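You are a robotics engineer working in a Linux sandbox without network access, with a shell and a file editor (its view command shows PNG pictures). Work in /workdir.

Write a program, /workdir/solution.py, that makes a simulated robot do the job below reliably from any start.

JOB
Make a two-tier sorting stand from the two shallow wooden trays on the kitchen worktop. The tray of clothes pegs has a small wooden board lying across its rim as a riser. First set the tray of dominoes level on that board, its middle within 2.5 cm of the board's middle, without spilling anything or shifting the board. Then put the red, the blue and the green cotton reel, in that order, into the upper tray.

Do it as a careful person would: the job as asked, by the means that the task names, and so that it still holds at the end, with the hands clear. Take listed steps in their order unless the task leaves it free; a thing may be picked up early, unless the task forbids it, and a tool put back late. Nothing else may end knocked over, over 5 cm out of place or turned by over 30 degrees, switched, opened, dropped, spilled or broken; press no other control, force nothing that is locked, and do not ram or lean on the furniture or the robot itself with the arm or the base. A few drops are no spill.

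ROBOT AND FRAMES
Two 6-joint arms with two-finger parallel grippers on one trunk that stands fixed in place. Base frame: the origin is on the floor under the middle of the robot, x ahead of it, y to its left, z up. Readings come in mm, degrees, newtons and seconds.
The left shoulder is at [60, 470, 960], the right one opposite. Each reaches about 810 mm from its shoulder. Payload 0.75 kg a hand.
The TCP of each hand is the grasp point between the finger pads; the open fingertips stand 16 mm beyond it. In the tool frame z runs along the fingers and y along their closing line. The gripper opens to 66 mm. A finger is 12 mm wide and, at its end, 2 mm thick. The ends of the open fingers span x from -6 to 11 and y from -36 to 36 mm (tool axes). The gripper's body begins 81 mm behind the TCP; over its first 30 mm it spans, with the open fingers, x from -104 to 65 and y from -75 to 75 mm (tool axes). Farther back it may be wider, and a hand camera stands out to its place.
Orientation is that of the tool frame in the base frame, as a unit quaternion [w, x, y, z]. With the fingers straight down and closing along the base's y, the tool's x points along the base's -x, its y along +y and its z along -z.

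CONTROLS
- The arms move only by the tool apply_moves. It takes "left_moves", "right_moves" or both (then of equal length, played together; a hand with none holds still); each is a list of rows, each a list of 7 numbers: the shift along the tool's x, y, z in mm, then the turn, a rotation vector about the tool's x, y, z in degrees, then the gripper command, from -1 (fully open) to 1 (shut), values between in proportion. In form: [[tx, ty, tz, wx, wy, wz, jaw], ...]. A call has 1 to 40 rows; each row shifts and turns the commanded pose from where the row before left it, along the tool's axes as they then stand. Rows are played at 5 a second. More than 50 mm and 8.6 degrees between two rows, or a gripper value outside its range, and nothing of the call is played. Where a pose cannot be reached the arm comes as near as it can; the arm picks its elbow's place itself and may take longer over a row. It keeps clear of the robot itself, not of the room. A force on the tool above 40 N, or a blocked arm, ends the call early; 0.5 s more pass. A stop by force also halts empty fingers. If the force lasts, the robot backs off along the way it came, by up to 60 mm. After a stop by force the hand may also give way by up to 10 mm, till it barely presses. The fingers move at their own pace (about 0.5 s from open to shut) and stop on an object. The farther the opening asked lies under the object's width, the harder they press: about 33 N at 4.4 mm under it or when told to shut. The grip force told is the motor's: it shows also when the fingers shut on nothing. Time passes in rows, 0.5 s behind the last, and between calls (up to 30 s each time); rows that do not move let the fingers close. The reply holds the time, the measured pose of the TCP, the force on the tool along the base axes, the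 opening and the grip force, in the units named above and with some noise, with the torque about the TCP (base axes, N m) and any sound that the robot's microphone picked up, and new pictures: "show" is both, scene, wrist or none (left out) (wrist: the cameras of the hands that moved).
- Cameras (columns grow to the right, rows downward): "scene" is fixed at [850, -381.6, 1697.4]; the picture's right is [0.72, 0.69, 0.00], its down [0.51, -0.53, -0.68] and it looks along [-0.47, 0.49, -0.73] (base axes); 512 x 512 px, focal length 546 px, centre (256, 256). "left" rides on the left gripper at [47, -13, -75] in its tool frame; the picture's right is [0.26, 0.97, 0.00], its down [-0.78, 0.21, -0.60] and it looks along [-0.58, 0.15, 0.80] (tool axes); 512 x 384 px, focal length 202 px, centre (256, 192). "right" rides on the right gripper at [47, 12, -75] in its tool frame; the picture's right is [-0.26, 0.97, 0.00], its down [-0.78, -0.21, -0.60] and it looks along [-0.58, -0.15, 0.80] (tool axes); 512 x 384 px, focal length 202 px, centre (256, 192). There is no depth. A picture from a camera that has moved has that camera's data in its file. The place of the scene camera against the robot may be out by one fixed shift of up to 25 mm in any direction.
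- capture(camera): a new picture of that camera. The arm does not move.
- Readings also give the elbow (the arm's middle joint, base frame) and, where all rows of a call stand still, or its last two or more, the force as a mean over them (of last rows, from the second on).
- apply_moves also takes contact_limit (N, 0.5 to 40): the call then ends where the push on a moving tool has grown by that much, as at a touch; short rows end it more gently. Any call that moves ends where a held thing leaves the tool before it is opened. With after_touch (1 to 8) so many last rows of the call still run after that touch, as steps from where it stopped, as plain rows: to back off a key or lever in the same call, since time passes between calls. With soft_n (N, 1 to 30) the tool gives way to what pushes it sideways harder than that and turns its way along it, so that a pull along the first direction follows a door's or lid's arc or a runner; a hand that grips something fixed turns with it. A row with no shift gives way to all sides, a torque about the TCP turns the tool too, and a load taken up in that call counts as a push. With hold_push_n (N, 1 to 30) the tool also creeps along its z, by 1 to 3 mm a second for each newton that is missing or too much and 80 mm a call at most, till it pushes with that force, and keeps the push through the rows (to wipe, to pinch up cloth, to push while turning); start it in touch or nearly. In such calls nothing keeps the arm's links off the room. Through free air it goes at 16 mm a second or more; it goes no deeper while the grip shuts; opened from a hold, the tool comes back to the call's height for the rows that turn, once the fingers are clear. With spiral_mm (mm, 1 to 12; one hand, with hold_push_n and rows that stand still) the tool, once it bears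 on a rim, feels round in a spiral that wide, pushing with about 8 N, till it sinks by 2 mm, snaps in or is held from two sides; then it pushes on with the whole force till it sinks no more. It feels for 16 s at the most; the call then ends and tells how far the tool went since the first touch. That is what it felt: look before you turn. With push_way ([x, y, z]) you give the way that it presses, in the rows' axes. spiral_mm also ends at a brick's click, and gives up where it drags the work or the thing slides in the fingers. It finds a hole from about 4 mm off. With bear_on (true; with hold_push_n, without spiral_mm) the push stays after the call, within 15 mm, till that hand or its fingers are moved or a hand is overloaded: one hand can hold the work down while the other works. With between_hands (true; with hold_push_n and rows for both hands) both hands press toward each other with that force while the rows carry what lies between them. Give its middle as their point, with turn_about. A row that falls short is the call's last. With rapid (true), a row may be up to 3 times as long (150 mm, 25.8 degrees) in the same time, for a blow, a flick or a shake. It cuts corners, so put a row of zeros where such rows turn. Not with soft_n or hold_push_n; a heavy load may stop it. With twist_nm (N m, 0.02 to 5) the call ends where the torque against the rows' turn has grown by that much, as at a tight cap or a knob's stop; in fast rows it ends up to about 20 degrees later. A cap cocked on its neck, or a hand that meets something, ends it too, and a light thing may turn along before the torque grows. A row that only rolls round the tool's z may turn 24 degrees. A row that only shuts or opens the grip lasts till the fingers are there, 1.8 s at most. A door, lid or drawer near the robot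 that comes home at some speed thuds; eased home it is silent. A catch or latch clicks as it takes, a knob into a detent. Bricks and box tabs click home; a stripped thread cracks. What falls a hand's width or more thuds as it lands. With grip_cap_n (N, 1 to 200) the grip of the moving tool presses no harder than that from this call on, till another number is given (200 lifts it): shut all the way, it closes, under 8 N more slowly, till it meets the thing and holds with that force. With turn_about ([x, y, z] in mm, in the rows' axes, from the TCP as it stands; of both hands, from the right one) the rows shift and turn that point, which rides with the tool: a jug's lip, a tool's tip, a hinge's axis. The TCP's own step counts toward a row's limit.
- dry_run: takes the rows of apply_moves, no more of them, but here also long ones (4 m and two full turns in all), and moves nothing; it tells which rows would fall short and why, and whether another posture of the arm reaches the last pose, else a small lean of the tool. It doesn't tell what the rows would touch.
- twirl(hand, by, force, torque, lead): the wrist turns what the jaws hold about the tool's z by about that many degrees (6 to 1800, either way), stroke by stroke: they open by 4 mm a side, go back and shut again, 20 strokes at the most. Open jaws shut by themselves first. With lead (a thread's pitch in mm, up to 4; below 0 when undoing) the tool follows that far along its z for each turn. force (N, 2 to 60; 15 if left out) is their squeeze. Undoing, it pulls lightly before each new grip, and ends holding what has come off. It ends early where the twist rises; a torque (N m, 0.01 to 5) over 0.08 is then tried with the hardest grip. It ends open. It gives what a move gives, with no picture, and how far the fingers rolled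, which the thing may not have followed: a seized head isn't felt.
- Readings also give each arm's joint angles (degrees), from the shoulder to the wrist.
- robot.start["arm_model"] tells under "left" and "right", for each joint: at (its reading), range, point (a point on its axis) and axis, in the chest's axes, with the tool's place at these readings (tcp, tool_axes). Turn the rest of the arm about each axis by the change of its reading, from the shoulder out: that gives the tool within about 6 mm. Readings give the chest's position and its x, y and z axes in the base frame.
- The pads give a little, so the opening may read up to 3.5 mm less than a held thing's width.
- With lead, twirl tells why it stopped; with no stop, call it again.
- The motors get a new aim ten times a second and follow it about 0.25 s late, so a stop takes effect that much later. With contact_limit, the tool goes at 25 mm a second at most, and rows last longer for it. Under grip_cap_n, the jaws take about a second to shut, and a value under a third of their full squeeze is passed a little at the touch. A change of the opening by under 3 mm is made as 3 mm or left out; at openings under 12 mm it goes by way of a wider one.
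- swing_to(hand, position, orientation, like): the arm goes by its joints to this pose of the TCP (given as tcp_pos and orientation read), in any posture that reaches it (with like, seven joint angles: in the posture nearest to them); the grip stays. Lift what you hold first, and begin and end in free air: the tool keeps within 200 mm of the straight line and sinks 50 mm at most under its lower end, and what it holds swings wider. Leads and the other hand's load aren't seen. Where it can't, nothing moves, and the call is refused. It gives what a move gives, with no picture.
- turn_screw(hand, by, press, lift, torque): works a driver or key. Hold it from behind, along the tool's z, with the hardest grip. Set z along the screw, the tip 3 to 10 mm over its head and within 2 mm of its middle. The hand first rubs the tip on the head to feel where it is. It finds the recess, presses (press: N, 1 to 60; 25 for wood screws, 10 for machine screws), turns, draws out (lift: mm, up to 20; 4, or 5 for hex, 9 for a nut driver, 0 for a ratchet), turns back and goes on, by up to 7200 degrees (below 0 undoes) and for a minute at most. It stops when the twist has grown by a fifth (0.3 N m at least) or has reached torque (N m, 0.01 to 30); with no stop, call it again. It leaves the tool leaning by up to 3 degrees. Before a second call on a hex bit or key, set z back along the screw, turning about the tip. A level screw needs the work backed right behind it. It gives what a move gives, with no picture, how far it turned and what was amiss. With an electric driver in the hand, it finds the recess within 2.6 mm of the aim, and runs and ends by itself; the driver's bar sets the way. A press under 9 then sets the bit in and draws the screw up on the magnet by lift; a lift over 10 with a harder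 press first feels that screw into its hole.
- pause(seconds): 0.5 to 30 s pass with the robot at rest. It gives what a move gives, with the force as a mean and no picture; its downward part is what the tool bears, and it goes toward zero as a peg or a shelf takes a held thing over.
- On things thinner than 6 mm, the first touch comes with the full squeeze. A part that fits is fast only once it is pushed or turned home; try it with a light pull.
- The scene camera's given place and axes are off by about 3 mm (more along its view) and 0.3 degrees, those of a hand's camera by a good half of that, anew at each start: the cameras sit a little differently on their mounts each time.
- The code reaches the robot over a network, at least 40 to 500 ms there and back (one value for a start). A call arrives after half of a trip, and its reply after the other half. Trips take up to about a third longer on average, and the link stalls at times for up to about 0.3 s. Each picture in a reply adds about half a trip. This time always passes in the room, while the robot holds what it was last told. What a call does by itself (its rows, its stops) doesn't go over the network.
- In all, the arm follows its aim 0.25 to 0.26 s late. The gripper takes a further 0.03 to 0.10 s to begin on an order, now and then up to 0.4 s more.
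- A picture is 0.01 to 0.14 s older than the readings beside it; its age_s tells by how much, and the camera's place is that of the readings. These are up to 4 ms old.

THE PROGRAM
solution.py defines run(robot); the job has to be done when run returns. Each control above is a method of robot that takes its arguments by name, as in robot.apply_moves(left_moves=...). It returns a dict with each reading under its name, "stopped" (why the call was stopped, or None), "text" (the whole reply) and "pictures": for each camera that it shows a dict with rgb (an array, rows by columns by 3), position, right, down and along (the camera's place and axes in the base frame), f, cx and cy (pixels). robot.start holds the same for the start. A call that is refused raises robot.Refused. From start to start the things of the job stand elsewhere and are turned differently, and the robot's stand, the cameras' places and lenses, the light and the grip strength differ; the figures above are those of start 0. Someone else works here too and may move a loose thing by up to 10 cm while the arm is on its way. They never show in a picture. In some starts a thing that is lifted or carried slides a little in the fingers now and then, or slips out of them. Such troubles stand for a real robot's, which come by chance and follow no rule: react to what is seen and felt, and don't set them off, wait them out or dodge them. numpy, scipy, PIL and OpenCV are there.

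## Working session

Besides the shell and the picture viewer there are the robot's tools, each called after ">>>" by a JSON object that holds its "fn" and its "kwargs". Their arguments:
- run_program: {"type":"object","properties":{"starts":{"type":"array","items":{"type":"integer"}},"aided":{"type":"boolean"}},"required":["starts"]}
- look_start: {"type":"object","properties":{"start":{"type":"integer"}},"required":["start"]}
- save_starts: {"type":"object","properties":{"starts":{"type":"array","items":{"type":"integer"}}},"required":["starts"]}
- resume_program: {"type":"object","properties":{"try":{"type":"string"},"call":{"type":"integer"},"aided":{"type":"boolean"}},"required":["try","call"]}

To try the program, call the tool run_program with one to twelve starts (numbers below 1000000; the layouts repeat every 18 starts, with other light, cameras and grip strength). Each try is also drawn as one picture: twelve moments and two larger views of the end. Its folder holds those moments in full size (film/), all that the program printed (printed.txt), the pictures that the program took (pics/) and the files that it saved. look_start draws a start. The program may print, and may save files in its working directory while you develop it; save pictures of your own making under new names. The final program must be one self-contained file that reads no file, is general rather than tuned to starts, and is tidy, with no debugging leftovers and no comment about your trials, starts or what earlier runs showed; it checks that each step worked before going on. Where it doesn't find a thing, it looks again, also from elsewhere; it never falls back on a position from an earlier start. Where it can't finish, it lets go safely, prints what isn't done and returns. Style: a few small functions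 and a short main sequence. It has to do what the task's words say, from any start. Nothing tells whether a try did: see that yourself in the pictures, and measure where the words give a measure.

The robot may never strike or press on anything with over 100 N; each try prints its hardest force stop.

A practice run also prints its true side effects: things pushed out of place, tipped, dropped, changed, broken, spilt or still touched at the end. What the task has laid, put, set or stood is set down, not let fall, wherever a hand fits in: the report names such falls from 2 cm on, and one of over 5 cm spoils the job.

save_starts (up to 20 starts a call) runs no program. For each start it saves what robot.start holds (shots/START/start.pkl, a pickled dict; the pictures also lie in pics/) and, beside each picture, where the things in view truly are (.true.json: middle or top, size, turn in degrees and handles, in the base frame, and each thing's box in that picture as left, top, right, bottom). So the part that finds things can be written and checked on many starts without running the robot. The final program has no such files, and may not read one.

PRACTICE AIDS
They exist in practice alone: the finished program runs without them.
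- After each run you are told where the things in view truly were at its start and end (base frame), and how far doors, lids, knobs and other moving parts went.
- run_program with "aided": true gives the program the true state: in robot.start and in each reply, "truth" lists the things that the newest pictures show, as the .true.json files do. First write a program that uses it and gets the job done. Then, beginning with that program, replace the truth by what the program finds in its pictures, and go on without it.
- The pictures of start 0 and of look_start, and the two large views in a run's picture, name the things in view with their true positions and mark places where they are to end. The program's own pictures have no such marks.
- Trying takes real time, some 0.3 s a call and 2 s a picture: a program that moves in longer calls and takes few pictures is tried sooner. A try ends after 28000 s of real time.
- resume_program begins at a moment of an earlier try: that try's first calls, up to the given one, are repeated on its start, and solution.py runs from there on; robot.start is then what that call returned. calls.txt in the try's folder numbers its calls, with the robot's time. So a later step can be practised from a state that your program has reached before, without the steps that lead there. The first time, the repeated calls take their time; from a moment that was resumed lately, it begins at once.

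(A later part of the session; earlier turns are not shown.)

```bash
cd /workdir && cat final.py && grep -n "lean_of(taken)" -B6 -A6 src/f_place.py && awk 'length>120 {print FILENAME": "FNR}' solution.py
```

```text
"""Builds the tidy solution.py from src/."""
import glob,re,ast
s=''.join(open(f).read() for f in sorted(glob.glob('src/*.py')))
s=''.join(l for l in s.splitlines(True) if not l.lstrip().startswith('trace('))
s=s.replace('''    reel, score = spot_reel(view, colour, scene.base[:3, 3] + [30, -220, 0], 270, scene.stand())
    return reel, score
''','''    return spot_reel(view, colour, scene.base[:3, 3] + [30, -220, 0], 270, scene.stand())
''')
assert 'trace' not in s and 'truth' not in s
ast.parse(s)
open('solution.py','w').write(s)
for i,l in enumerate(s.split('\n'),1):
    if len(l)>120: print(i,len(l),l)
names=[n.name for n in ast.walk(ast.parse(s)) if isinstance(n,(ast.FunctionDef,ast.ClassDef))]+[t.id for n in ast.parse(s).body if isinstance(n,ast.Assign) for x in n.targets for t in ast.walk(x) if isinstance(t,ast.Name)]
print('unused:',[n for n in names if len(re.findall(r'\b%s\b'%n,s))<2], len(s.split('\n')),'lines')
256-    arm, reel = scene.right, scene.reels[colour]
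257-    hold = np.linalg.inv(arm.tool) @ pose(arm.tool[:3, 3] - ABOVE_MIDDLE, reel[:3, :3])
258-    taken = moved(arm.tool, way_clear(scene, reel))
259-    if distance(taken, arm.tool) > 3:
260-        arm.go(moved(taken, 12 * UP), 6, speed=50)
261-    scene.follow()
262:    _, put = best_grip(scene, colour, tray_spots(scene, colour), [lean_of(taken)] if is_standing(reel) else (20, 30, 40))
263-    trace('put', None if put is None else put[:3, 3] - scene.tray[:3, 3])
264-    arrived = put is not None and any(arm.travel(hover_over(put), 8) for _ in range(3) if holds_reel(arm))
265-    if arrived and holds_reel(arm):
266-        lower_reel(scene, colour, put, hold)
267-    elif holds_reel(arm):
268-        arm.travel(moved(taken, 25 * UP))
solution.py: 1060
```

```bash
cd /workdir && sed -n 1,420p solution.py
```

```text
"""Sets the tray of dominoes on the riser board, then puts the red, blue and green reel into it.

The trays are found by fitting their outlines to the pictures, the reels by their colour and shape. The left hand
carries the tray by a wall, the right hand the reels. Each step is checked by sight and tried again if need be.
"""
import itertools

import cv2
import numpy as np
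from scipy.optimize import minimize
from scipy.spatial.transform import Rotation

# Lengths are in mm and angles in degrees. A pose is a 4 x 4 matrix; the origin of a thing is the middle of its foot.
WORKTOP = 905.0
TRAY = np.array([240.0, 200.0, 60.0])
PEG_TRAY = np.array([260.0, 200.0, 60.0])
BOARD = np.array([140.0, 220.0, 16.0])
BEVEL = np.array([2.0, 2.0, 1.0])
WALL, FLOOR, DOMINO = 7.0, 5.0, 8.0
REEL_RADIUS, REEL_HEIGHT = 15.0, 38.0
SCALE_TOP = 18.0
UP = np.array([0.0, 0.0, 1.0])


# ---------------------------------------------------------------- geometry

def turn(x=0.0, y=0.0, z=0.0):
    return Rotation.from_rotvec([x, y, z], degrees=True).as_matrix()


def turn_of(axes):
    return Rotation.from_matrix(axes).as_rotvec(degrees=True)


def pose(place=(0, 0, 0), axes=np.eye(3)):
    result = np.eye(4)
    result[:3, :3], result[:3, 3] = axes, place
    return result


def moved(frame, shift=(0, 0, 0), rotation=(0, 0, 0)):
    """The pose shifted along the base axes and turned about its own origin."""
    return pose(frame[:3, 3] + shift, turn(*rotation) @ frame[:3, :3])


def carry(frame, points):
    return np.asarray(points) @ frame[:3, :3].T + frame[:3, 3]


def distance(one, other):
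    """The level distance between two poses."""
    return np.linalg.norm(one[:2, 3] - other[:2, 3])


def yaw_of(frame):
    return np.degrees(np.arctan2(frame[1, 0], frame[0, 0]))


def tilt_of(frame):
    return np.degrees(np.arccos(np.clip(frame[2, 2], -1, 1)))


def levelled(frame):
    return pose(frame[:3, 3], turn(z=yaw_of(frame)))


def unit(vectors):
    return vectors / (np.linalg.norm(vectors, axis=-1, keepdims=True) + 1e-9)


def grid(*axes):
    return np.array(list(itertools.product(*axes)), float)


def slab(size, foot=0.0):
    return [np.array([[-size[0] / 2, -size[1] / 2, foot], [size[0] / 2, size[1] / 2, foot + size[2]]])]


def tray_boxes(size):
    x, y, z = size[0] / 2, size[1] / 2, size[2]
    walls = [[[-x, -y, 0], [WALL - x, y, z]], [[x - WALL, -y, 0], [x, y, z]],
             [[-x, -y, 0], [x, WALL - y, z]], [[-x, y - WALL, 0], [x, y, z]]]
    return [np.array(wall) for wall in walls] + slab([size[0], size[1], FLOOR])


def edge_points(box, rings=(0, 1), posts=True, spacing=6.0):
    """Points along the edges of a box, each with the direction of its edge."""
    points = []
    for axis in range(3 if posts else 2):
        ticks = [[box[0][i], box[1][i]] for i in range(3)]
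        ticks[2] = [box[k][2] for k in rings]
        ticks[axis] = np.arange(box[0][axis] + 8, box[1][axis] - 7, spacing)
        points += [[*point, *np.eye(3)[axis]] for point in grid(*ticks)]
    return np.array(points)


def tray_shape(size):
    inner = slab(size - [2 * WALL, 2 * WALL, 0])[0]
    return tray_boxes(size), np.vstack([edge_points(slab(size)[0]), edge_points(inner, rings=(1,), posts=False)])


def base_shape():
    """The peg tray with the board on it. The board's edges are rounded off."""
    boxes, edges = tray_shape(PEG_TRAY)
    board = slab(BOARD - BEVEL, PEG_TRAY[2])
    return boxes + board, np.vstack([edges, edge_points(board[0], rings=(1,), posts=False)])


# A shape is a list of solid boxes and an array of edge points.
TRAY_SHAPE = tray_shape(TRAY)
BASE_SHAPE = base_shape()
RISER_TOP = PEG_TRAY[2] + BOARD[2]


def first_hits(bodies, eye, rays):
    """How far each ray runs before it meets one of the (shape, pose) bodies, and whether it lands on a top face."""
    depth, on_top = np.full(len(rays), np.inf), np.zeros(len(rays), bool)
    for (boxes, _), frame in bodies:
        start, way = (eye - frame[:3, 3]) @ frame[:3, :3], rays @ frame[:3, :3] + 1e-12
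        for box in boxes:
            low, high = (box[0] - start) / way, (box[1] - start) / way
            enter = np.minimum(low, high)
            near = enter.max(1)
            hit = (near > 0) & (near < np.maximum(low, high).min(1)) & (near < depth)
            depth[hit], on_top[hit] = near[hit], (enter.argmax(1) == 2)[hit] & (box[1][2] - box[0][2] > FLOOR + 1)
    return depth, on_top


# ---------------------------------------------------------------- pictures

WOOD_HUE = 50.0
# How far a pose may be out, as x, y, z and the turns about them: in the scene camera and in that of a hand.
FIRM, LOOSE = (30, 30, 10, 0.3, 0.3, 10), (40, 40, 40, 12, 12, 12)


class View:
    """A picture with its camera."""

    def __init__(self, picture, correction=np.eye(4)):
        self.eye = carry(correction, picture['position'])
        self.axes = correction[:3, :3] @ np.array([picture['right'], picture['down'], picture['along']]).T
        self.focal = picture['f']
        self.centre = np.array([picture['cx'], picture['cy']]) - 0.5
        self.rgb = np.asarray(picture['rgb'], np.float32)
        self.logs = np.log(cv2.GaussianBlur(self.rgb, (0, 0), 0.7) + 12)
        self.yellow = self.rgb @ np.float32([1, 1, -2])
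        self.wood = self.hue_map(WOOD_HUE, 0.6)

    def hue_map(self, hue, spread):
        """How surely each pixel has that hue, an angle in the plane of log(red / green) and log(green / blue)."""
        chroma = self.logs[..., :2] - self.logs[..., 1:]
        pale = (self.logs.mean(2) > 4.5) & (np.linalg.norm(chroma, axis=2) < 0.22)
        if pale.sum() > 1000:
            chroma = chroma - np.median(chroma[pale], 0) * 0.7
        local = chroma @ turn(z=hue)[:2, :2].astype(np.float32)
        return np.clip((local[..., 0] - abs(local[..., 1]) / spread - 0.03) / 0.08, 0, 1) * (self.rgb.max(2) > 30)

    def project(self, points):
        local = (points - self.eye) @ self.axes
        return self.centre + self.focal * local[..., :2] / np.maximum(local[..., 2:], 1.0)

    def rays(self, pixels):
        flat = (pixels - self.centre) / self.focal
        return unit(np.concatenate([flat, np.ones_like(flat[..., :1])], -1) @ self.axes.T)

    def inside(self, pixels, margin=3):
        return np.all((pixels > margin) & (pixels < np.array(self.rgb.shape[1::-1]) - 1 - margin), -1)

    def scale(self, point):
        """Pixels per mm at that point."""
        return self.focal / np.linalg.norm(point - self.eye)


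def sample(image, pixels):
    flat = np.ascontiguousarray(pixels, np.float32).reshape(-1, pixels.shape[-2], 2)
    parts = [cv2.remap(image, flat[i:i + 30000], None, cv2.INTER_LINEAR, borderMode=cv2.BORDER_REPLICATE)
             for i in range(0, len(flat), 30000)]
    return np.concatenate(parts).reshape(pixels.shape[:-1] + image.shape[2:])


def visible_edges(view, shape, frame, others):
    """The edge points that the camera sees, and for each the way in the picture in which the wood gets paler."""
    points = carry(frame, shape[1][:, :3])
    pixels = view.project(points)
    along = unit(view.project(points + shape[1][:, 3:] @ frame[:3, :3].T) - pixels)
    across = along[:, ::-1] * [1, -1]
    far = np.linalg.norm(points - view.eye, axis=1)
    step = across * (view.focal / far)[:, None] * 0.6
    rank, nearest = [], np.inf
    for side in (1, -1):
        depth, on_top = first_hits([(shape, frame), *others], view.eye, view.rays(pixels + side * step))
        rank.append(np.isfinite(depth) + on_top * 1.0)
        nearest = np.minimum(nearest, depth)
    sign = np.sign(rank[0] - rank[1])
    keep = (sign != 0) & (abs(nearest - far) < 5) & view.inside(pixels)
    return shape[1][keep, :3], (across * sign[:, None])[keep]


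def edge_offsets(view, pixels, normals, reach):
    """For each point the offset along its normal of the best edge within reach, and that edge's strength."""
    steps = np.arange(-reach - 1.5, reach + 1.6, 0.5)
    line = pixels[:, None] + steps[:, None] * normals[:, None]
    beside = (normals[:, ::-1] * [1, -1])[:, None]
    colours = np.mean([sample(view.rgb, line + k * beside) for k in (-1, 0, 1)], 0)
    change = colours[:, 4:] - colours[:, :-4]
    rise = change @ [1, 1, -2]
    strength = np.where(rise > 0, np.sqrt(abs(rise) * np.linalg.norm(change, axis=2)), 0)
    steps = steps[2:-2]
    peak = (strength[:, 1:-1] >= strength[:, :-2]) & (strength[:, 1:-1] > strength[:, 2:])
    merit = np.sqrt(strength[:, 1:-1]) * peak * np.exp(-0.5 * (steps[1:-1] / reach) ** 2)
    best, rows = merit.argmax(1) + 1, np.arange(len(pixels))
    before, at, after = (strength[rows, best + k] for k in (-1, 0, 1))
    fraction = np.clip(0.5 * (before - after) / (before - 2 * at + after - 1e-6), -0.5, 0.5)
    return steps[best] + 0.5 * fraction, at * (merit.max(1) > 0)


def refine(view, shape, guess, others, slack):
    """Draws the guess onto the picture's edges. Gives the pose, and the share and number of edge points that fit."""
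    frame, total = guess, np.zeros(6)
    for reach in (8, 6, 4, 3, 2, 2):
        points, normals = visible_edges(view, shape, frame, others)
        if len(points) < 20:
            return guess, 0.0, 0
        reach = max(2, round(reach * view.scale(frame[:3, 3])))
        pixels = view.project(carry(frame, points))
        offsets, strength = edge_offsets(view, pixels, normals, reach)
        slopes = np.array([((view.project(carry(moved(frame, d[:3], d[3:]), points)) - pixels) * normals).sum(1) / 0.1
                           for d in np.eye(6) * 0.1]).T
        step, prior = np.zeros(6), np.diag(16 / np.square(slack))
        for _ in range(5):
            weight = np.minimum(strength / 25, 1) / (1 + ((offsets - slopes @ step) / (0.25 * reach)) ** 2)
            step = np.linalg.solve(slopes.T * weight @ slopes + prior, slopes.T @ (weight * offsets) - prior @ total)
        frame, total = moved(frame, step[:3], step[3:]), total + step
    fitting = (abs(offsets - slopes @ step) < 1) & (strength > 5)
    unhidden = sample(view.rgb, pixels + 1.5 * normals).max(1) > 65
    return frame, (fitting & unhidden).sum() / max(unhidden.sum(), 1), int((fitting & unhidden).sum())


def candidates(view, shape, guess, others, span, yaws):
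    """Scored shifts and turns of the guess at which the shape's edges are edges of wood in the picture, best first."""
    blur = 2 * view.scale(guess[:3, 3])
    yellow, wood = (cv2.GaussianBlur(image, (0, 0), blur) for image in (view.yellow, view.wood))
    ticks = np.arange(-(span // 6), span // 6 + 1) * 6.0
    shifts, found = grid(ticks, ticks, [0]), []
    for yaw in yaws:
        frame = moved(guess, rotation=(0, 0, yaw))
        points, normals = (part[::3] for part in visible_edges(view, shape, frame, others))
        if len(points) < 10:
            continue
        pixels = view.project(carry(frame, points) + shifts[:, None])
        inner, outer = pixels + 1.6 * blur * normals, pixels - 1.6 * blur * normals
        rise = np.clip((sample(yellow, inner) - sample(yellow, outer)) / 15, -0.5, 1)
        evidence = ((rise + 0.5) * sample(wood, inner) - 0.5) * view.inside(pixels)
        score = evidence.sum(1).reshape(len(ticks), -1) / (len(points) + 10)
        peaks = np.flatnonzero(score >= cv2.dilate(score, np.ones((3, 3))))
        found += [(score.flat[i], moved(frame, shifts[i])) for i in peaks[np.argsort(-score.flat[peaks])[:4]]]
    return sorted(found, key=lambda item: -item[0])


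def merit_of(fit):
    return fit[1] ** 2 * fit[2]


def best_fit(fits):
    return max(fits, key=merit_of, default=(None, 0.0, 0))


def locate(view, shape, guess, others=(), span=20, yaws=(0,), slack=FIRM):
    """The best fit of the shape near the guess."""
    starts = candidates(view, shape, guess, others, span, yaws)[:4]
    return best_fit([refine(view, shape, start, others, slack) for _, start in starts])


def search(view, shape, others=(), slack=FIRM):
    """The best fit of the shape anywhere on the worktop within the arms' reach."""
    found = []
    for x, y in grid([350, 550], range(-200, 601, 200)):
        found += candidates(view, shape, pose([x, y, WORKTOP]), (), 102, range(-84, 91, 6))
    starts = []
    for _, start in sorted(found, key=lambda item: -item[0]):
        if (len(starts) < 8 and all(distance(start, other) > 180 for _, other in others)
                and all(distance(start, other) > 25 or abs(yaw_of(start) - yaw_of(other)) > 15 for other in starts)):
            starts.append(start)
    return best_fit([locate(view, shape, start, others, 24, (-6, -3, 0, 3, 6), slack) for start in starts])



# ---------------------------------------------------------------- reels in pictures

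HUES = {'red': 0.0, 'blue': -108.0, 'green': 136.0}
SURE, LIKELY = 0.45, 0.2
# A reel's origin is its middle, and its z is its axis. It stands, or lies in one of twelve directions.
REEL_RESTS = [pose(REEL_HEIGHT / 2 * UP)] + [pose(14 * UP, turn(z=yaw) @ turn(y=90)) for yaw in range(0, 180, 15)]


def circle(count):
    angles = np.arange(count) * 2 * np.pi / count
    return np.stack([np.cos(angles), np.sin(angles)], 1)


def reel_maps(view, colour):
    """Where the picture shows that thread and wood, and how light it is. Green varies most with what it mirrors."""
    return view.hue_map(HUES[colour], 1.1 if colour == 'green' else 0.8), view.wood, view.logs.mean(2)


def reel_axes(view, middles, axis):
    """For a reel at each place: the way to the camera, its axis, and the ways to its front and side as seen."""
    sight = unit(view.eye - middles)
    axis = np.sign(sight @ axis)[:, None] * axis
    side = unit(np.cross(axis, sight))
    return sight, axis, np.cross(side, axis), side


def reel_scores(view, maps, middles, axis):
    """How well a reel with that axis matches at each place: darker thread of its colour between wooden flanges."""
    def look(image, *parts):
        points = middles[:, None] + sum(way[:, None] * np.atleast_2d(amount)[..., None] for way, amount in parts)
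        return sample(image, view.project(points))

    thread_map, wood_map, light = maps
    sight, axis, front, side = reel_axes(view, middles, axis)
    upward = np.cross(sight, side)
    round_, along = grid([-0.7, 0, 0.7], [-11, -4, 3]).T
    body = (front, 13 * np.cos(round_)), (side, 13 * np.sin(round_)), (axis, along)
    disc = (side, 9 * circle(6)[:, 0]), (front, 9 * circle(6)[:, 1]), (axis, 17)
    far_flange = (front, 14.5 * np.cos(round_[::3])), (side, 14.5 * np.sin(round_[::3])), (axis, -17)
    beside = (side, np.tile([-18, 18], 3)), (axis, np.repeat([-11, -4, 3], 2))
    squash = 15 * (axis * sight).sum(1, keepdims=True) + 2 * (front * sight).sum(1, keepdims=True)
    inner, outer = (look(view.yellow, (side, wide * circle(12)[:, 0]), (upward, high * circle(12)[:, 1]), (axis, 17))
                    for wide, high in ((12, np.maximum(squash - 3, 0)), (19, squash + 4)))
    lying = abs(axis[:, 2]) < 0.7  # then its flanges are in shade, and its colour has to match all the better
    bright = look(light, *disc).mean(1, keepdims=True) + 0.12 * lying[:, None]
    thread, spill = ((look(thread_map, *part) * np.clip((bright - look(light, *part)) / 0.25, 0, 1)).mean(1)
                     for part in (body, beside))
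    outline = np.clip((inner - outer) / 40, 0, 1).mean(1)
    thread *= np.where(lying, 0.9 * look(thread_map, *body).mean(1) ** 2, 1)
    return (thread * (1 - 0.8 * spill) * look(wood_map, *disc).mean(1) * outline
            * (0.6 + 0.4 * look(wood_map, *far_flange).mean(1)))


def spot_reel(view, colour, around, span, hiding=()):
    """The likeliest pose of the reel within span of a point on the surface that bears it, and how well it matches."""
    maps, ticks = reel_maps(view, colour), np.arange(-span, span + 1, 3.0)
    feet, near_thread = around + grid(ticks, ticks, [0]), cv2.dilate(maps[0], np.ones((5, 5)))
    sights = feet + 25 * UP - view.eye
    feet = feet[first_hits(hiding, view.eye, unit(sights))[0] > np.linalg.norm(sights, axis=1)]
    best = (None, 0.0)
    for rest in REEL_RESTS if len(feet) else ():
        _, axis, front, _ = reel_axes(view, feet + rest[:3, 3], rest[:3, 2])
        facing = view.project(feet + rest[:3, 3] + 12 * front - 6 * axis)
        likely = feet[view.inside(facing) & (sample(near_thread, facing[:, None])[:, 0] > 0.3)]
        scores = reel_scores(view, maps, likely + rest[:3, 3], rest[:3, 2]) if len(likely) else np.zeros(1)
        if scores.max() > best[1]:
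            near = np.linalg.norm(likely - likely[scores.argmax()], axis=1) < 8
            best = moved(rest, np.average(likely[near], 0, (scores[near] / scores.max()) ** 6)), scores.max()
    return best


def reel_slide(view, colour, reel):
    """How far below that pose the reel hangs in the fingers."""
    shifts = grid([-3, 0, 3], [-3, 0, 3], range(-26, 7, 2))
    scores = reel_scores(view, reel_maps(view, colour), reel[:3, 3] + shifts, reel[:3, 2])
    return -np.average(shifts[:, 2], 0, scores ** 6) if scores.max() > LIKELY else 0.0


# ---------------------------------------------------------------- arms

DOWN = np.diag([-1.0, 1.0, -1.0])
WIDE = 66.0
SHOULDERS = {'left': np.array([60.0, 470.0, 960.0]), 'right': np.array([60.0, -470.0, 960.0])}
WRIST_BACK, WRIST_REACH = 200.0, 595.0
TRAVEL_HEIGHT = WORKTOP + RISER_TOP + TRAY[2] + 75


def leaning(heading, lean):
    """Tool axes with the fingers down, but leaning toward that heading, and closing across it."""
    return turn(z=heading) @ turn(y=-lean) @ DOWN


def drawn_back(frame, length):
    return frame @ pose([0, 0, -length])


class Arm:
    """One arm. Its moves are steered by its readings, and its readings are put right by what its camera sees."""

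    def __init__(self, robot, side):
        self.robot, self.side, self.outward = robot, side, np.sign(SHOULDERS[side][1])
        self.offset, self.skew = np.zeros(3), np.eye(3)
        self.width = WIDE
        self.note(robot.start)
        self.aim = self.read

    def note(self, reply):
        w, x, y, z = reply[self.side + '_orientation']
        self.read = pose(reply[self.side + '_tcp_pos'], Rotation.from_quat([x, y, z, w]).as_matrix())
        self.opening = reply[self.side + '_opening']
        self.squeeze = reply[self.side + '_finger_force']
        self.joints = reply[self.side + '_joint angles']
        self.stopped = reply['stopped']

    @property
    def tool(self):
        return moved(self.read, self.offset) @ pose(axes=self.skew)

    def is_truly_at(self, tool):
        self.offset, self.skew = tool[:3, 3] - self.read[:3, 3], self.read[:3, :3].T @ tool[:3, :3]

    def from_shoulder(self, point):
        return point - self.offset - SHOULDERS[self.side]

    def heading_to(self, point):
        way = self.from_shoulder(point)
        return np.degrees(np.arctan2(way[1], way[0]))

    def stretch(self, goal):
        return np.linalg.norm(self.from_shoulder(carry(goal, [0, 0, -WRIST_BACK]))) - WRIST_REACH

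    def within_reach(self, goal):
        """The pose drawn toward the shoulder, at its height, till the arm can get there."""
```

```bash
cd /workdir && sed -n 420,800p solution.py
```

```text
        """The pose drawn toward the shoulder, at its height, till the arm can get there."""
        while self.stretch(goal) > 0:
            goal = moved(goal, -5 * unit(self.from_shoulder(carry(goal, [0, 0, -WRIST_BACK])) * [1, 1, 0]))
        return goal

    def raised(self, frame):
        return self.within_reach(moved(frame, max(0, TRAVEL_HEIGHT + self.offset[2] - frame[2, 3]) * UP))

    def view(self):
        return View(self.robot.capture(camera=self.side)['pictures'][self.side], self.tool @ np.linalg.inv(self.read))

    def align(self, shape, frame, others):
        """Finds the true pose of the hand from how its camera sees a thing of known pose."""
        view, tcp = self.view(), self.tool[:3, 3]
        fits = []
        for span, tilt in itertools.product((35, 75), ([0, 0], [3, 0], [-3, 0], [0, 3], [0, -3])):
            guess = pose(tcp, turn(*tilt)) @ moved(frame, -tcp)
            fits.append(locate(view, shape, guess, others, span, (-6, -3, 0, 3, 6), LOOSE))
            if fits[-1][1] > 0.9 and fits[-1][2] > 100:
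                break
        seen, share, count = best_fit(fits)
        if share < 0.7 or count < 70:
            return False
        self.is_truly_at(frame @ np.linalg.inv(seen) @ self.tool)
        return True

    def play(self, rows, **options):
        jaw = 1 - 2 * self.width / WIDE
        rows = [[*map(float, row), float(jaw)] for row in rows]
        self.note(self.robot.apply_moves(**{self.side + '_moves': rows}, **options))

    def fingers(self, width):
        self.width = width
        self.play(np.zeros((3, 6)))

    def glide(self, shift, rotation=(0, 0, 0), speed=150, **options):
        """Shifts and turns the commanded pose in base axes, easing in and out. False where it was stopped."""
        count = int(np.clip(np.ceil(5 * max(np.linalg.norm(shift), 6 * np.linalg.norm(rotation)) / speed), 2, 39))
        shares = np.linspace(0, 1, count + 1)
        eased = shares ** 2 * (3 - 2 * shares)
        path = [moved(self.aim, np.multiply(shift, share), np.multiply(rotation, share)) for share in eased]
        steps = [np.linalg.inv(a) @ b for a, b in zip(path, path[1:])]
        self.play([[*step[:3, 3], *turn_of(step[:3, :3])] for step in steps], **options)
        self.aim = pose(self.read[:3, 3], path[-1][:3, :3]) if self.stopped else path[-1]
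        return not self.stopped

    def miss(self, goal):
        return goal[:3, 3] - self.tool[:3, 3], turn_of(goal[:3, :3] @ self.tool[:3, :3].T)

    def is_at(self, goal, within):
        shift, rotation = self.miss(goal)
        return np.linalg.norm(shift) < within and np.linalg.norm(rotation) < 5

    def go(self, goal, within=8.0, **options):
        """Goes to the pose and makes up for what the soft joints leave of the way. False where it was stopped."""
        for _ in range(3):
            if not self.glide(*self.miss(goal), **options):
                return False
            if self.is_at(goal, within):
                break
        return True

    def land(self, goal, speed):
        """Comes down in stages, as the joints' friction makes the hand overshoot, and never rises again."""
        for share in (0.4, 0.7, 1, 1, 1):
            shift, rotation = self.miss(goal)
            if shift[2] > (-8 if self.stopped else -2):
                break
            self.glide(shift * [1, 1, share if shift[2] < -10 else 1], rotation, speed)

    def withdraw(self, goal, speed=150):
        """Goes up into free air. In a stretched arm friction alone can pass the force limit, so it tries on, slower."""
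        return self.is_at(goal, 20) or any(self.go(goal, 20, speed=pace) for pace in (speed, 40, 25, 15, 15))

    def travel(self, goal, within=8.0):
        """Goes up, across above the stand, and down to the pose."""
        stages = (self.raised(goal), 15), (goal, within)
        return (self.withdraw(self.raised(self.tool))
                and all(self.is_at(stage, near) or self.go(stage, near) for stage, near in stages))

    def let_go(self, width):
        self.fingers(width)
        self.withdraw(self.within_reach(moved(drawn_back(self.tool, 65), 25 * UP)), 80)

    def lookout(self, point, heading, leans=(10, 20, 30, 40)):
        """A pose from which the hand's camera has a whole tray at that point in view above the fingers."""
        poses = [pose(point, leaning(heading, lean)) @ pose([85, 40 * self.outward, -215]) for lean in leans]
        return self.within_reach(next((frame for frame in poses if self.stretch(frame) < 0), poses[-1]))

    def park(self):
        """Takes the hand up and out of the scene camera's way."""
        goal = pose(SHOULDERS[self.side] + [200, 95 * self.outward, 210], DOWN)
        if np.linalg.norm(goal[:3, 3] - self.read[:3, 3]) < 30 or not self.withdraw(self.raised(self.tool)):
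            return
        try:
            self.note(self.robot.swing_to(hand=self.side, position=goal[:3, 3].tolist(), orientation=[0, 0, 1, 0],
                                          like=self.joints))
            self.aim = self.read if self.stopped else goal
        except self.robot.Refused:
            self.go(moved(goal, self.offset), 20)


# ---------------------------------------------------------------- the scene

def trusted(fit, least=0.6):
    frame, share, count = fit
    return frame if share > least and count > 60 else None


def refind(view, shape, last, others, lead=0):
    """The fit at the last known pose, unless that is in doubt and one somewhere around it is better by that lead."""
    slack = (40, 40, 1.5, 0.3, 0.3, 20)
    fit = refine(view, shape, last, others, slack)
    if fit[1] > 0.85 and fit[2] > 120:
        return fit
    other = locate(view, shape, last, others, 120, range(-40, 41, 5), slack)
    return other if merit_of(other) > merit_of(fit) + lead else fit


class Scene:
    """The arms, and where the things were last seen. All poses are as the scene camera places them."""

    def __init__(self, robot):
        self.robot = robot
        self.left, self.right = Arm(robot, 'left'), Arm(robot, 'right')
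        self.base = self.tray = None
        self.reels, self.missed_grips = {}, []

    def view(self):
        return View(self.robot.capture(camera='scene')['pictures']['scene'])

    def park(self):
        self.left.park()
        self.right.park()

    def find(self, shape, others, parked):
        """Finds a tray in the picture with the arms parked. Failing that, the hands' cameras tell where to look."""
        frame = trusted(search(parked, shape, others))
        for arm, y in ((self.left, 300), (self.right, -30), (self.left, 100)):
            if frame is not None:
                break
            point = np.array([400, y, WORKTOP + 120])
            arm.travel(arm.lookout(point, arm.heading_to(point)), 20)
            hint = search(arm.view(), shape, others, LOOSE)[0]
            if hint is not None:
                guess = pose([*hint[:2, 3], WORKTOP], turn(z=yaw_of(hint)))
                frame = trusted(best_fit(locate(view, shape, guess, others, 60, range(-12, 13, 4))
                                         for view in (parked, self.view())))
            arm.park()
        return frame

    def survey(self):
        """Looks for both trays afresh."""
        self.park()
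        view = self.view()
        base = self.find(BASE_SHAPE, [], view)
        tray = None if base is None else self.find(TRAY_SHAPE, [(BASE_SHAPE, base)], view)
        if tray is not None:
            self.base, self.tray = base, tray
        return tray is not None

    def follow(self):
        """Looks where the standing trays are now. False if the domino tray isn't seen near its last place."""
        view, apart = self.view(), distance(self.tray, self.base)
        heights = [RISER_TOP] * int(apart < PEG_TRAY[1]) + [0] * int(apart > BOARD[0] / 2)
        guesses = [pose([*self.tray[:2, 3], self.base[2, 3] + height], turn(z=yaw_of(self.tray))) for height in heights]
        tray = trusted(best_fit(refind(view, TRAY_SHAPE, guess, [(BASE_SHAPE, self.base)]) for guess in guesses))
        self.tray = self.tray if tray is None else tray
        self.follow_base(view)
        return tray is not None

    def follow_base(self, view):
        """Under the upper tray so little shows of the peg tray that a wrong pose may fit about as well."""
        base = trusted(refind(view, BASE_SHAPE, self.base, [(TRAY_SHAPE, self.tray)], lead=60))
        self.base = self.base if base is None else base

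    def stand(self):
        return [(BASE_SHAPE, self.base), (TRAY_SHAPE, self.tray)]

    def seat(self):
        """Where the domino tray is to stand: in the middle of the board and square to it."""
        quarters = round((yaw_of(self.tray) - yaw_of(self.base)) / 90)
        return pose(self.base[:3, 3] + RISER_TOP * UP, turn(z=yaw_of(self.base) + 90 * quarters))

    def is_up(self):
        return self.tray[2, 3] > self.base[2, 3] + RISER_TOP / 2

    def is_stacked(self):
        return self.is_up() and distance(self.tray, self.seat()) < 20 and tilt_of(self.tray) < 3


# ---------------------------------------------------------------- the domino tray

LEFT_WALL, NEAR_WALL = 90, 180
RIM_DEPTH, SAFE_DEPTH, LIFT_DEPTH = 13.0, 17.0, 28.0  # of the TCP below the rim
WALL_OPENING, WALL_RELEASE, WALL_FIT = 58.0, 24.0, 13.0  # deep down, wide fingers would shove the dominoes
HEADROOM = 35.0
DROOP = 200.0  # degrees that the pinched tray hangs down, times the squeeze in N


def wall_grip(tray, facing):
    """The pinch on the middle of the wall that faces that way."""
    quarters = round((facing - yaw_of(tray)) / 90)
    out = TRAY[quarters % 2] / 2 - WALL / 2
    along, heading = (8, -90) if facing == LEFT_WALL else (0, 90)
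    grip = pose([out, along, TRAY[2] - RIM_DEPTH], leaning(heading, 25))
    return levelled(tray) @ pose(axes=turn(z=90 * quarters)) @ grip


def holds_wall(arm):
    return arm.width == 0 and 2 < arm.opening < 14


def take_tray(scene, facing, depth):
    """Pinches a wall of the standing domino tray with the left hand. Backs off if the tray is moved meanwhile."""
    def stays():
        return scene.follow() and distance(astride, wall_grip(scene.tray, facing)) < 8

    arm, astride = scene.left, wall_grip(scene.tray, facing)
    arm.width = WALL_OPENING
    aligned = scene.is_up() or (arm.travel(arm.lookout(scene.tray[:3, 3] + 30 * UP, 0), 15) and stays()
                                and arm.align(TRAY_SHAPE, scene.tray, [(BASE_SHAPE, scene.base)]))
    if not (aligned and arm.travel(drawn_back(astride, 60), 4) and stays()):
        return False
    if (arm.go(astride, 3, speed=50, contact_limit=20) or arm.is_at(astride, 8)) and stays():
        arm.fingers(WALL_FIT)
        arm.land(moved(astride, (RIM_DEPTH - depth) * UP), 25)
        arm.fingers(0)
        if holds_wall(arm):
            scene.follow()
            return True
    arm.let_go(max(arm.width, WALL_RELEASE))
    return False


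def slide_tray(scene, shift):
    arm = scene.left
    hold = np.linalg.inv(arm.tool) @ scene.tray
    arm.go(moved(arm.tool, shift), 6, speed=50)
    scene.tray = moved(scene.tray, (arm.tool @ hold - scene.tray)[:3, 3] * [1, 1, 0])


def slide_clear(scene):
    """Slides the pinched tray sideways, if need be, so that it can be lifted past the board."""
    corners = carry(np.linalg.inv(scene.base) @ scene.tray, grid(*slab(TRAY)[0].T))
    side = np.sign(corners[:, 1].mean())
    lack = 25 - ((side * corners[:, 1]).min() - BOARD[1] / 2)
    if lack > 4:
        slide_tray(scene, side * lack * scene.base[:3, 1])


def draw_forward(scene):
    """Slides the tray by its near wall till it is abreast of the peg tray, away from the tall things at the back."""
    if take_tray(scene, NEAR_WALL, RIM_DEPTH):
        slide_clear(scene)
        slide_tray(scene, [scene.base[0, 3] - scene.tray[0, 3], 0, 0])
        scene.left.let_go(WALL_OPENING)


def domino_shades(view):
    """The pattern of light and dark in a picture from the hand, and where the black fingers don't hide it."""
    clear = cv2.erode(cv2.dilate(view.rgb.max(2), np.ones((13, 13))), np.ones((25, 25))) > 60
    return cv2.GaussianBlur(view.logs[..., 2], (0, 0), 3), clear.astype(np.float32)


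class Pinch:
    """The domino tray in the left hand. How it hangs there shows in where the hand's camera sees the dominoes."""

    def __init__(self, scene):
        self.scene, self.arm, self.camera = scene, scene.left, scene.left.view()
        self.home, self.first_tool = scene.tray, self.arm.tool
        self.pivot = pose(carry(self.first_tool, [0, 0, 5]), self.home[:3, :3])
        self.points = carry(self.home, grid(range(-108, 109, 3), range(-87, 88, 3), [FLOOR + DOMINO]))
        sights = self.points - self.camera.eye
        depth, _ = first_hits([(TRAY_SHAPE, self.home)], self.camera.eye, unit(sights))
        self.points = self.points[depth > np.linalg.norm(sights, axis=1)]
        self.slip = np.zeros(6)
        self.shades, self.clear = self.seen(domino_shades(self.camera), self.slip)
        self.slip[3:] = unit(np.cross(UP, carry(np.linalg.inv(self.pivot), self.home[:3, 3])))
        self.slip *= DROOP / max(self.arm.squeeze, 15)

    def slipped(self, slip):
        return self.pivot @ pose(slip[:3], turn(*slip[3:])) @ np.linalg.inv(self.pivot)

    def seen(self, maps, slip):
        pixels = self.camera.project(carry(self.slipped(slip), self.points))
        return sample(maps[0], pixels), sample(maps[1], pixels) * self.camera.inside(pixels)

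    @property
    def hold(self):
        return np.linalg.inv(self.first_tool) @ self.slipped(self.slip) @ self.home

    @property
    def depth(self):
        return TRAY[2] - np.linalg.inv(self.hold)[2, 3]

    def watch(self):
        """Measures how far the tray has slid and sagged in the fingers."""
        def misfit(slip):
            shades, clear = self.seen(maps, slip)
            spread = np.cov(shades, self.shades, aweights=clear * self.clear + 1e-6)
            overlap = clear @ self.clear / (self.clear.sum() + 1)
            likeness = min(2 * overlap, 1) * spread[0, 1] / np.sqrt(spread[0, 0] * spread[1, 1] + 1e-12)
            return (slip[:3] @ across_wall) ** 2 / 200 - likeness

        maps, across_wall = domino_shades(self.arm.view()), self.first_tool[:3, 1] @ self.home[:3, :3]
        starts = [self.slip * [1, 1, 1, k, k, k] - slide * np.eye(6)[2] for slide in (0, 8, 16, 24) for k in (0.2, 1.2)]
        best = min((minimize(misfit, start, method='Nelder-Mead',
                             options={'initial_simplex': start + 3 * np.eye(7, 6), 'xatol': 0.2, 'fatol': 0.002})
                    for start in starts), key=lambda result: result.fun)
        if best.fun < -0.6:
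            self.slip = best.x

    def bring(self, goal, within=6, speed=60):
        """Moves the tray to that pose and sees where it has got to. False if it fell short or was lost."""
        arm, scene = self.arm, self.scene
        for _ in range(4):
            arm.glide(*arm.miss(goal @ np.linalg.inv(self.hold)), speed)
            scene.tray = arm.tool @ self.hold
            if not holds_wall(arm):
                return False
            self.watch()
            arrived = arm.is_at(goal @ np.linalg.inv(self.hold), within)
            if arrived:
                break
        view = scene.view()
        seen = trusted(locate(view, TRAY_SHAPE, arm.tool @ self.hold, [(BASE_SHAPE, scene.base)], 18, (-4, 0, 4),
                              (20, 20, 6, 6, 6, 10)), 0.5)
        if seen is not None:
            arm.is_truly_at(seen @ np.linalg.inv(self.hold))
        scene.tray = arm.tool @ self.hold
        scene.follow_base(view)
        return arrived

    def set_down(self, resting):
        """Lowers the tray to that pose, turning the hand back as the tray stops hanging in it."""
        arm, scene = self.arm, self.scene
        goal = resting @ np.linalg.inv(self.hold)
        arm.land(moved(goal, 10 * UP), 30)
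        arm.land(moved(goal, -2 * UP, unit(np.cross(UP, goal[:3, 1])) * np.degrees(np.arcsin(goal[2, 1])) / 2), 20)
        scene.tray = resting


def carry_to_seat(scene, pinch):
    """Lifts the tray, keeps it level and brings it just above the middle of the board. False if it has to go back."""
    home = levelled(pinch.home)
    for rise, speed in ((20, 30), (scene.seat()[2, 3] + HEADROOM - home[2, 3], 60)):
        if not pinch.bring(moved(home, rise * UP), speed=speed) or pinch.depth < SAFE_DEPTH:
            return False
    for _ in range(4):
        pinch.bring(moved(scene.seat(), HEADROOM * UP), 8)
        if not holds_wall(pinch.arm) or distance(scene.tray, scene.seat()) < 10 and tilt_of(scene.tray) < 4:
            break
    return holds_wall(pinch.arm) and distance(scene.tray, scene.seat()) < 20


def lift_onto_board(scene):
    arm = scene.left
    if not take_tray(scene, LEFT_WALL, LIFT_DEPTH):
        return
    if not scene.is_up():
        slide_clear(scene)
    pinch = Pinch(scene)
    if carry_to_seat(scene, pinch):
        pinch.set_down(scene.seat())
    elif holds_wall(arm):
        if distance(scene.tray, pinch.home) > 15:
            pinch.bring(pose([*pinch.home[:2, 3], scene.tray[2, 3]], pinch.home[:3, :3]))
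        pinch.set_down(pinch.home)
    else:
        print('The domino tray slipped out of the fingers.')
    arm.let_go(WALL_RELEASE)
    arm.park()


def stack_trays(scene):
    for _ in range(8):
        if not (scene.tray is not None and scene.follow() or scene.survey()):
            continue
        if scene.is_stacked():
            return True
```

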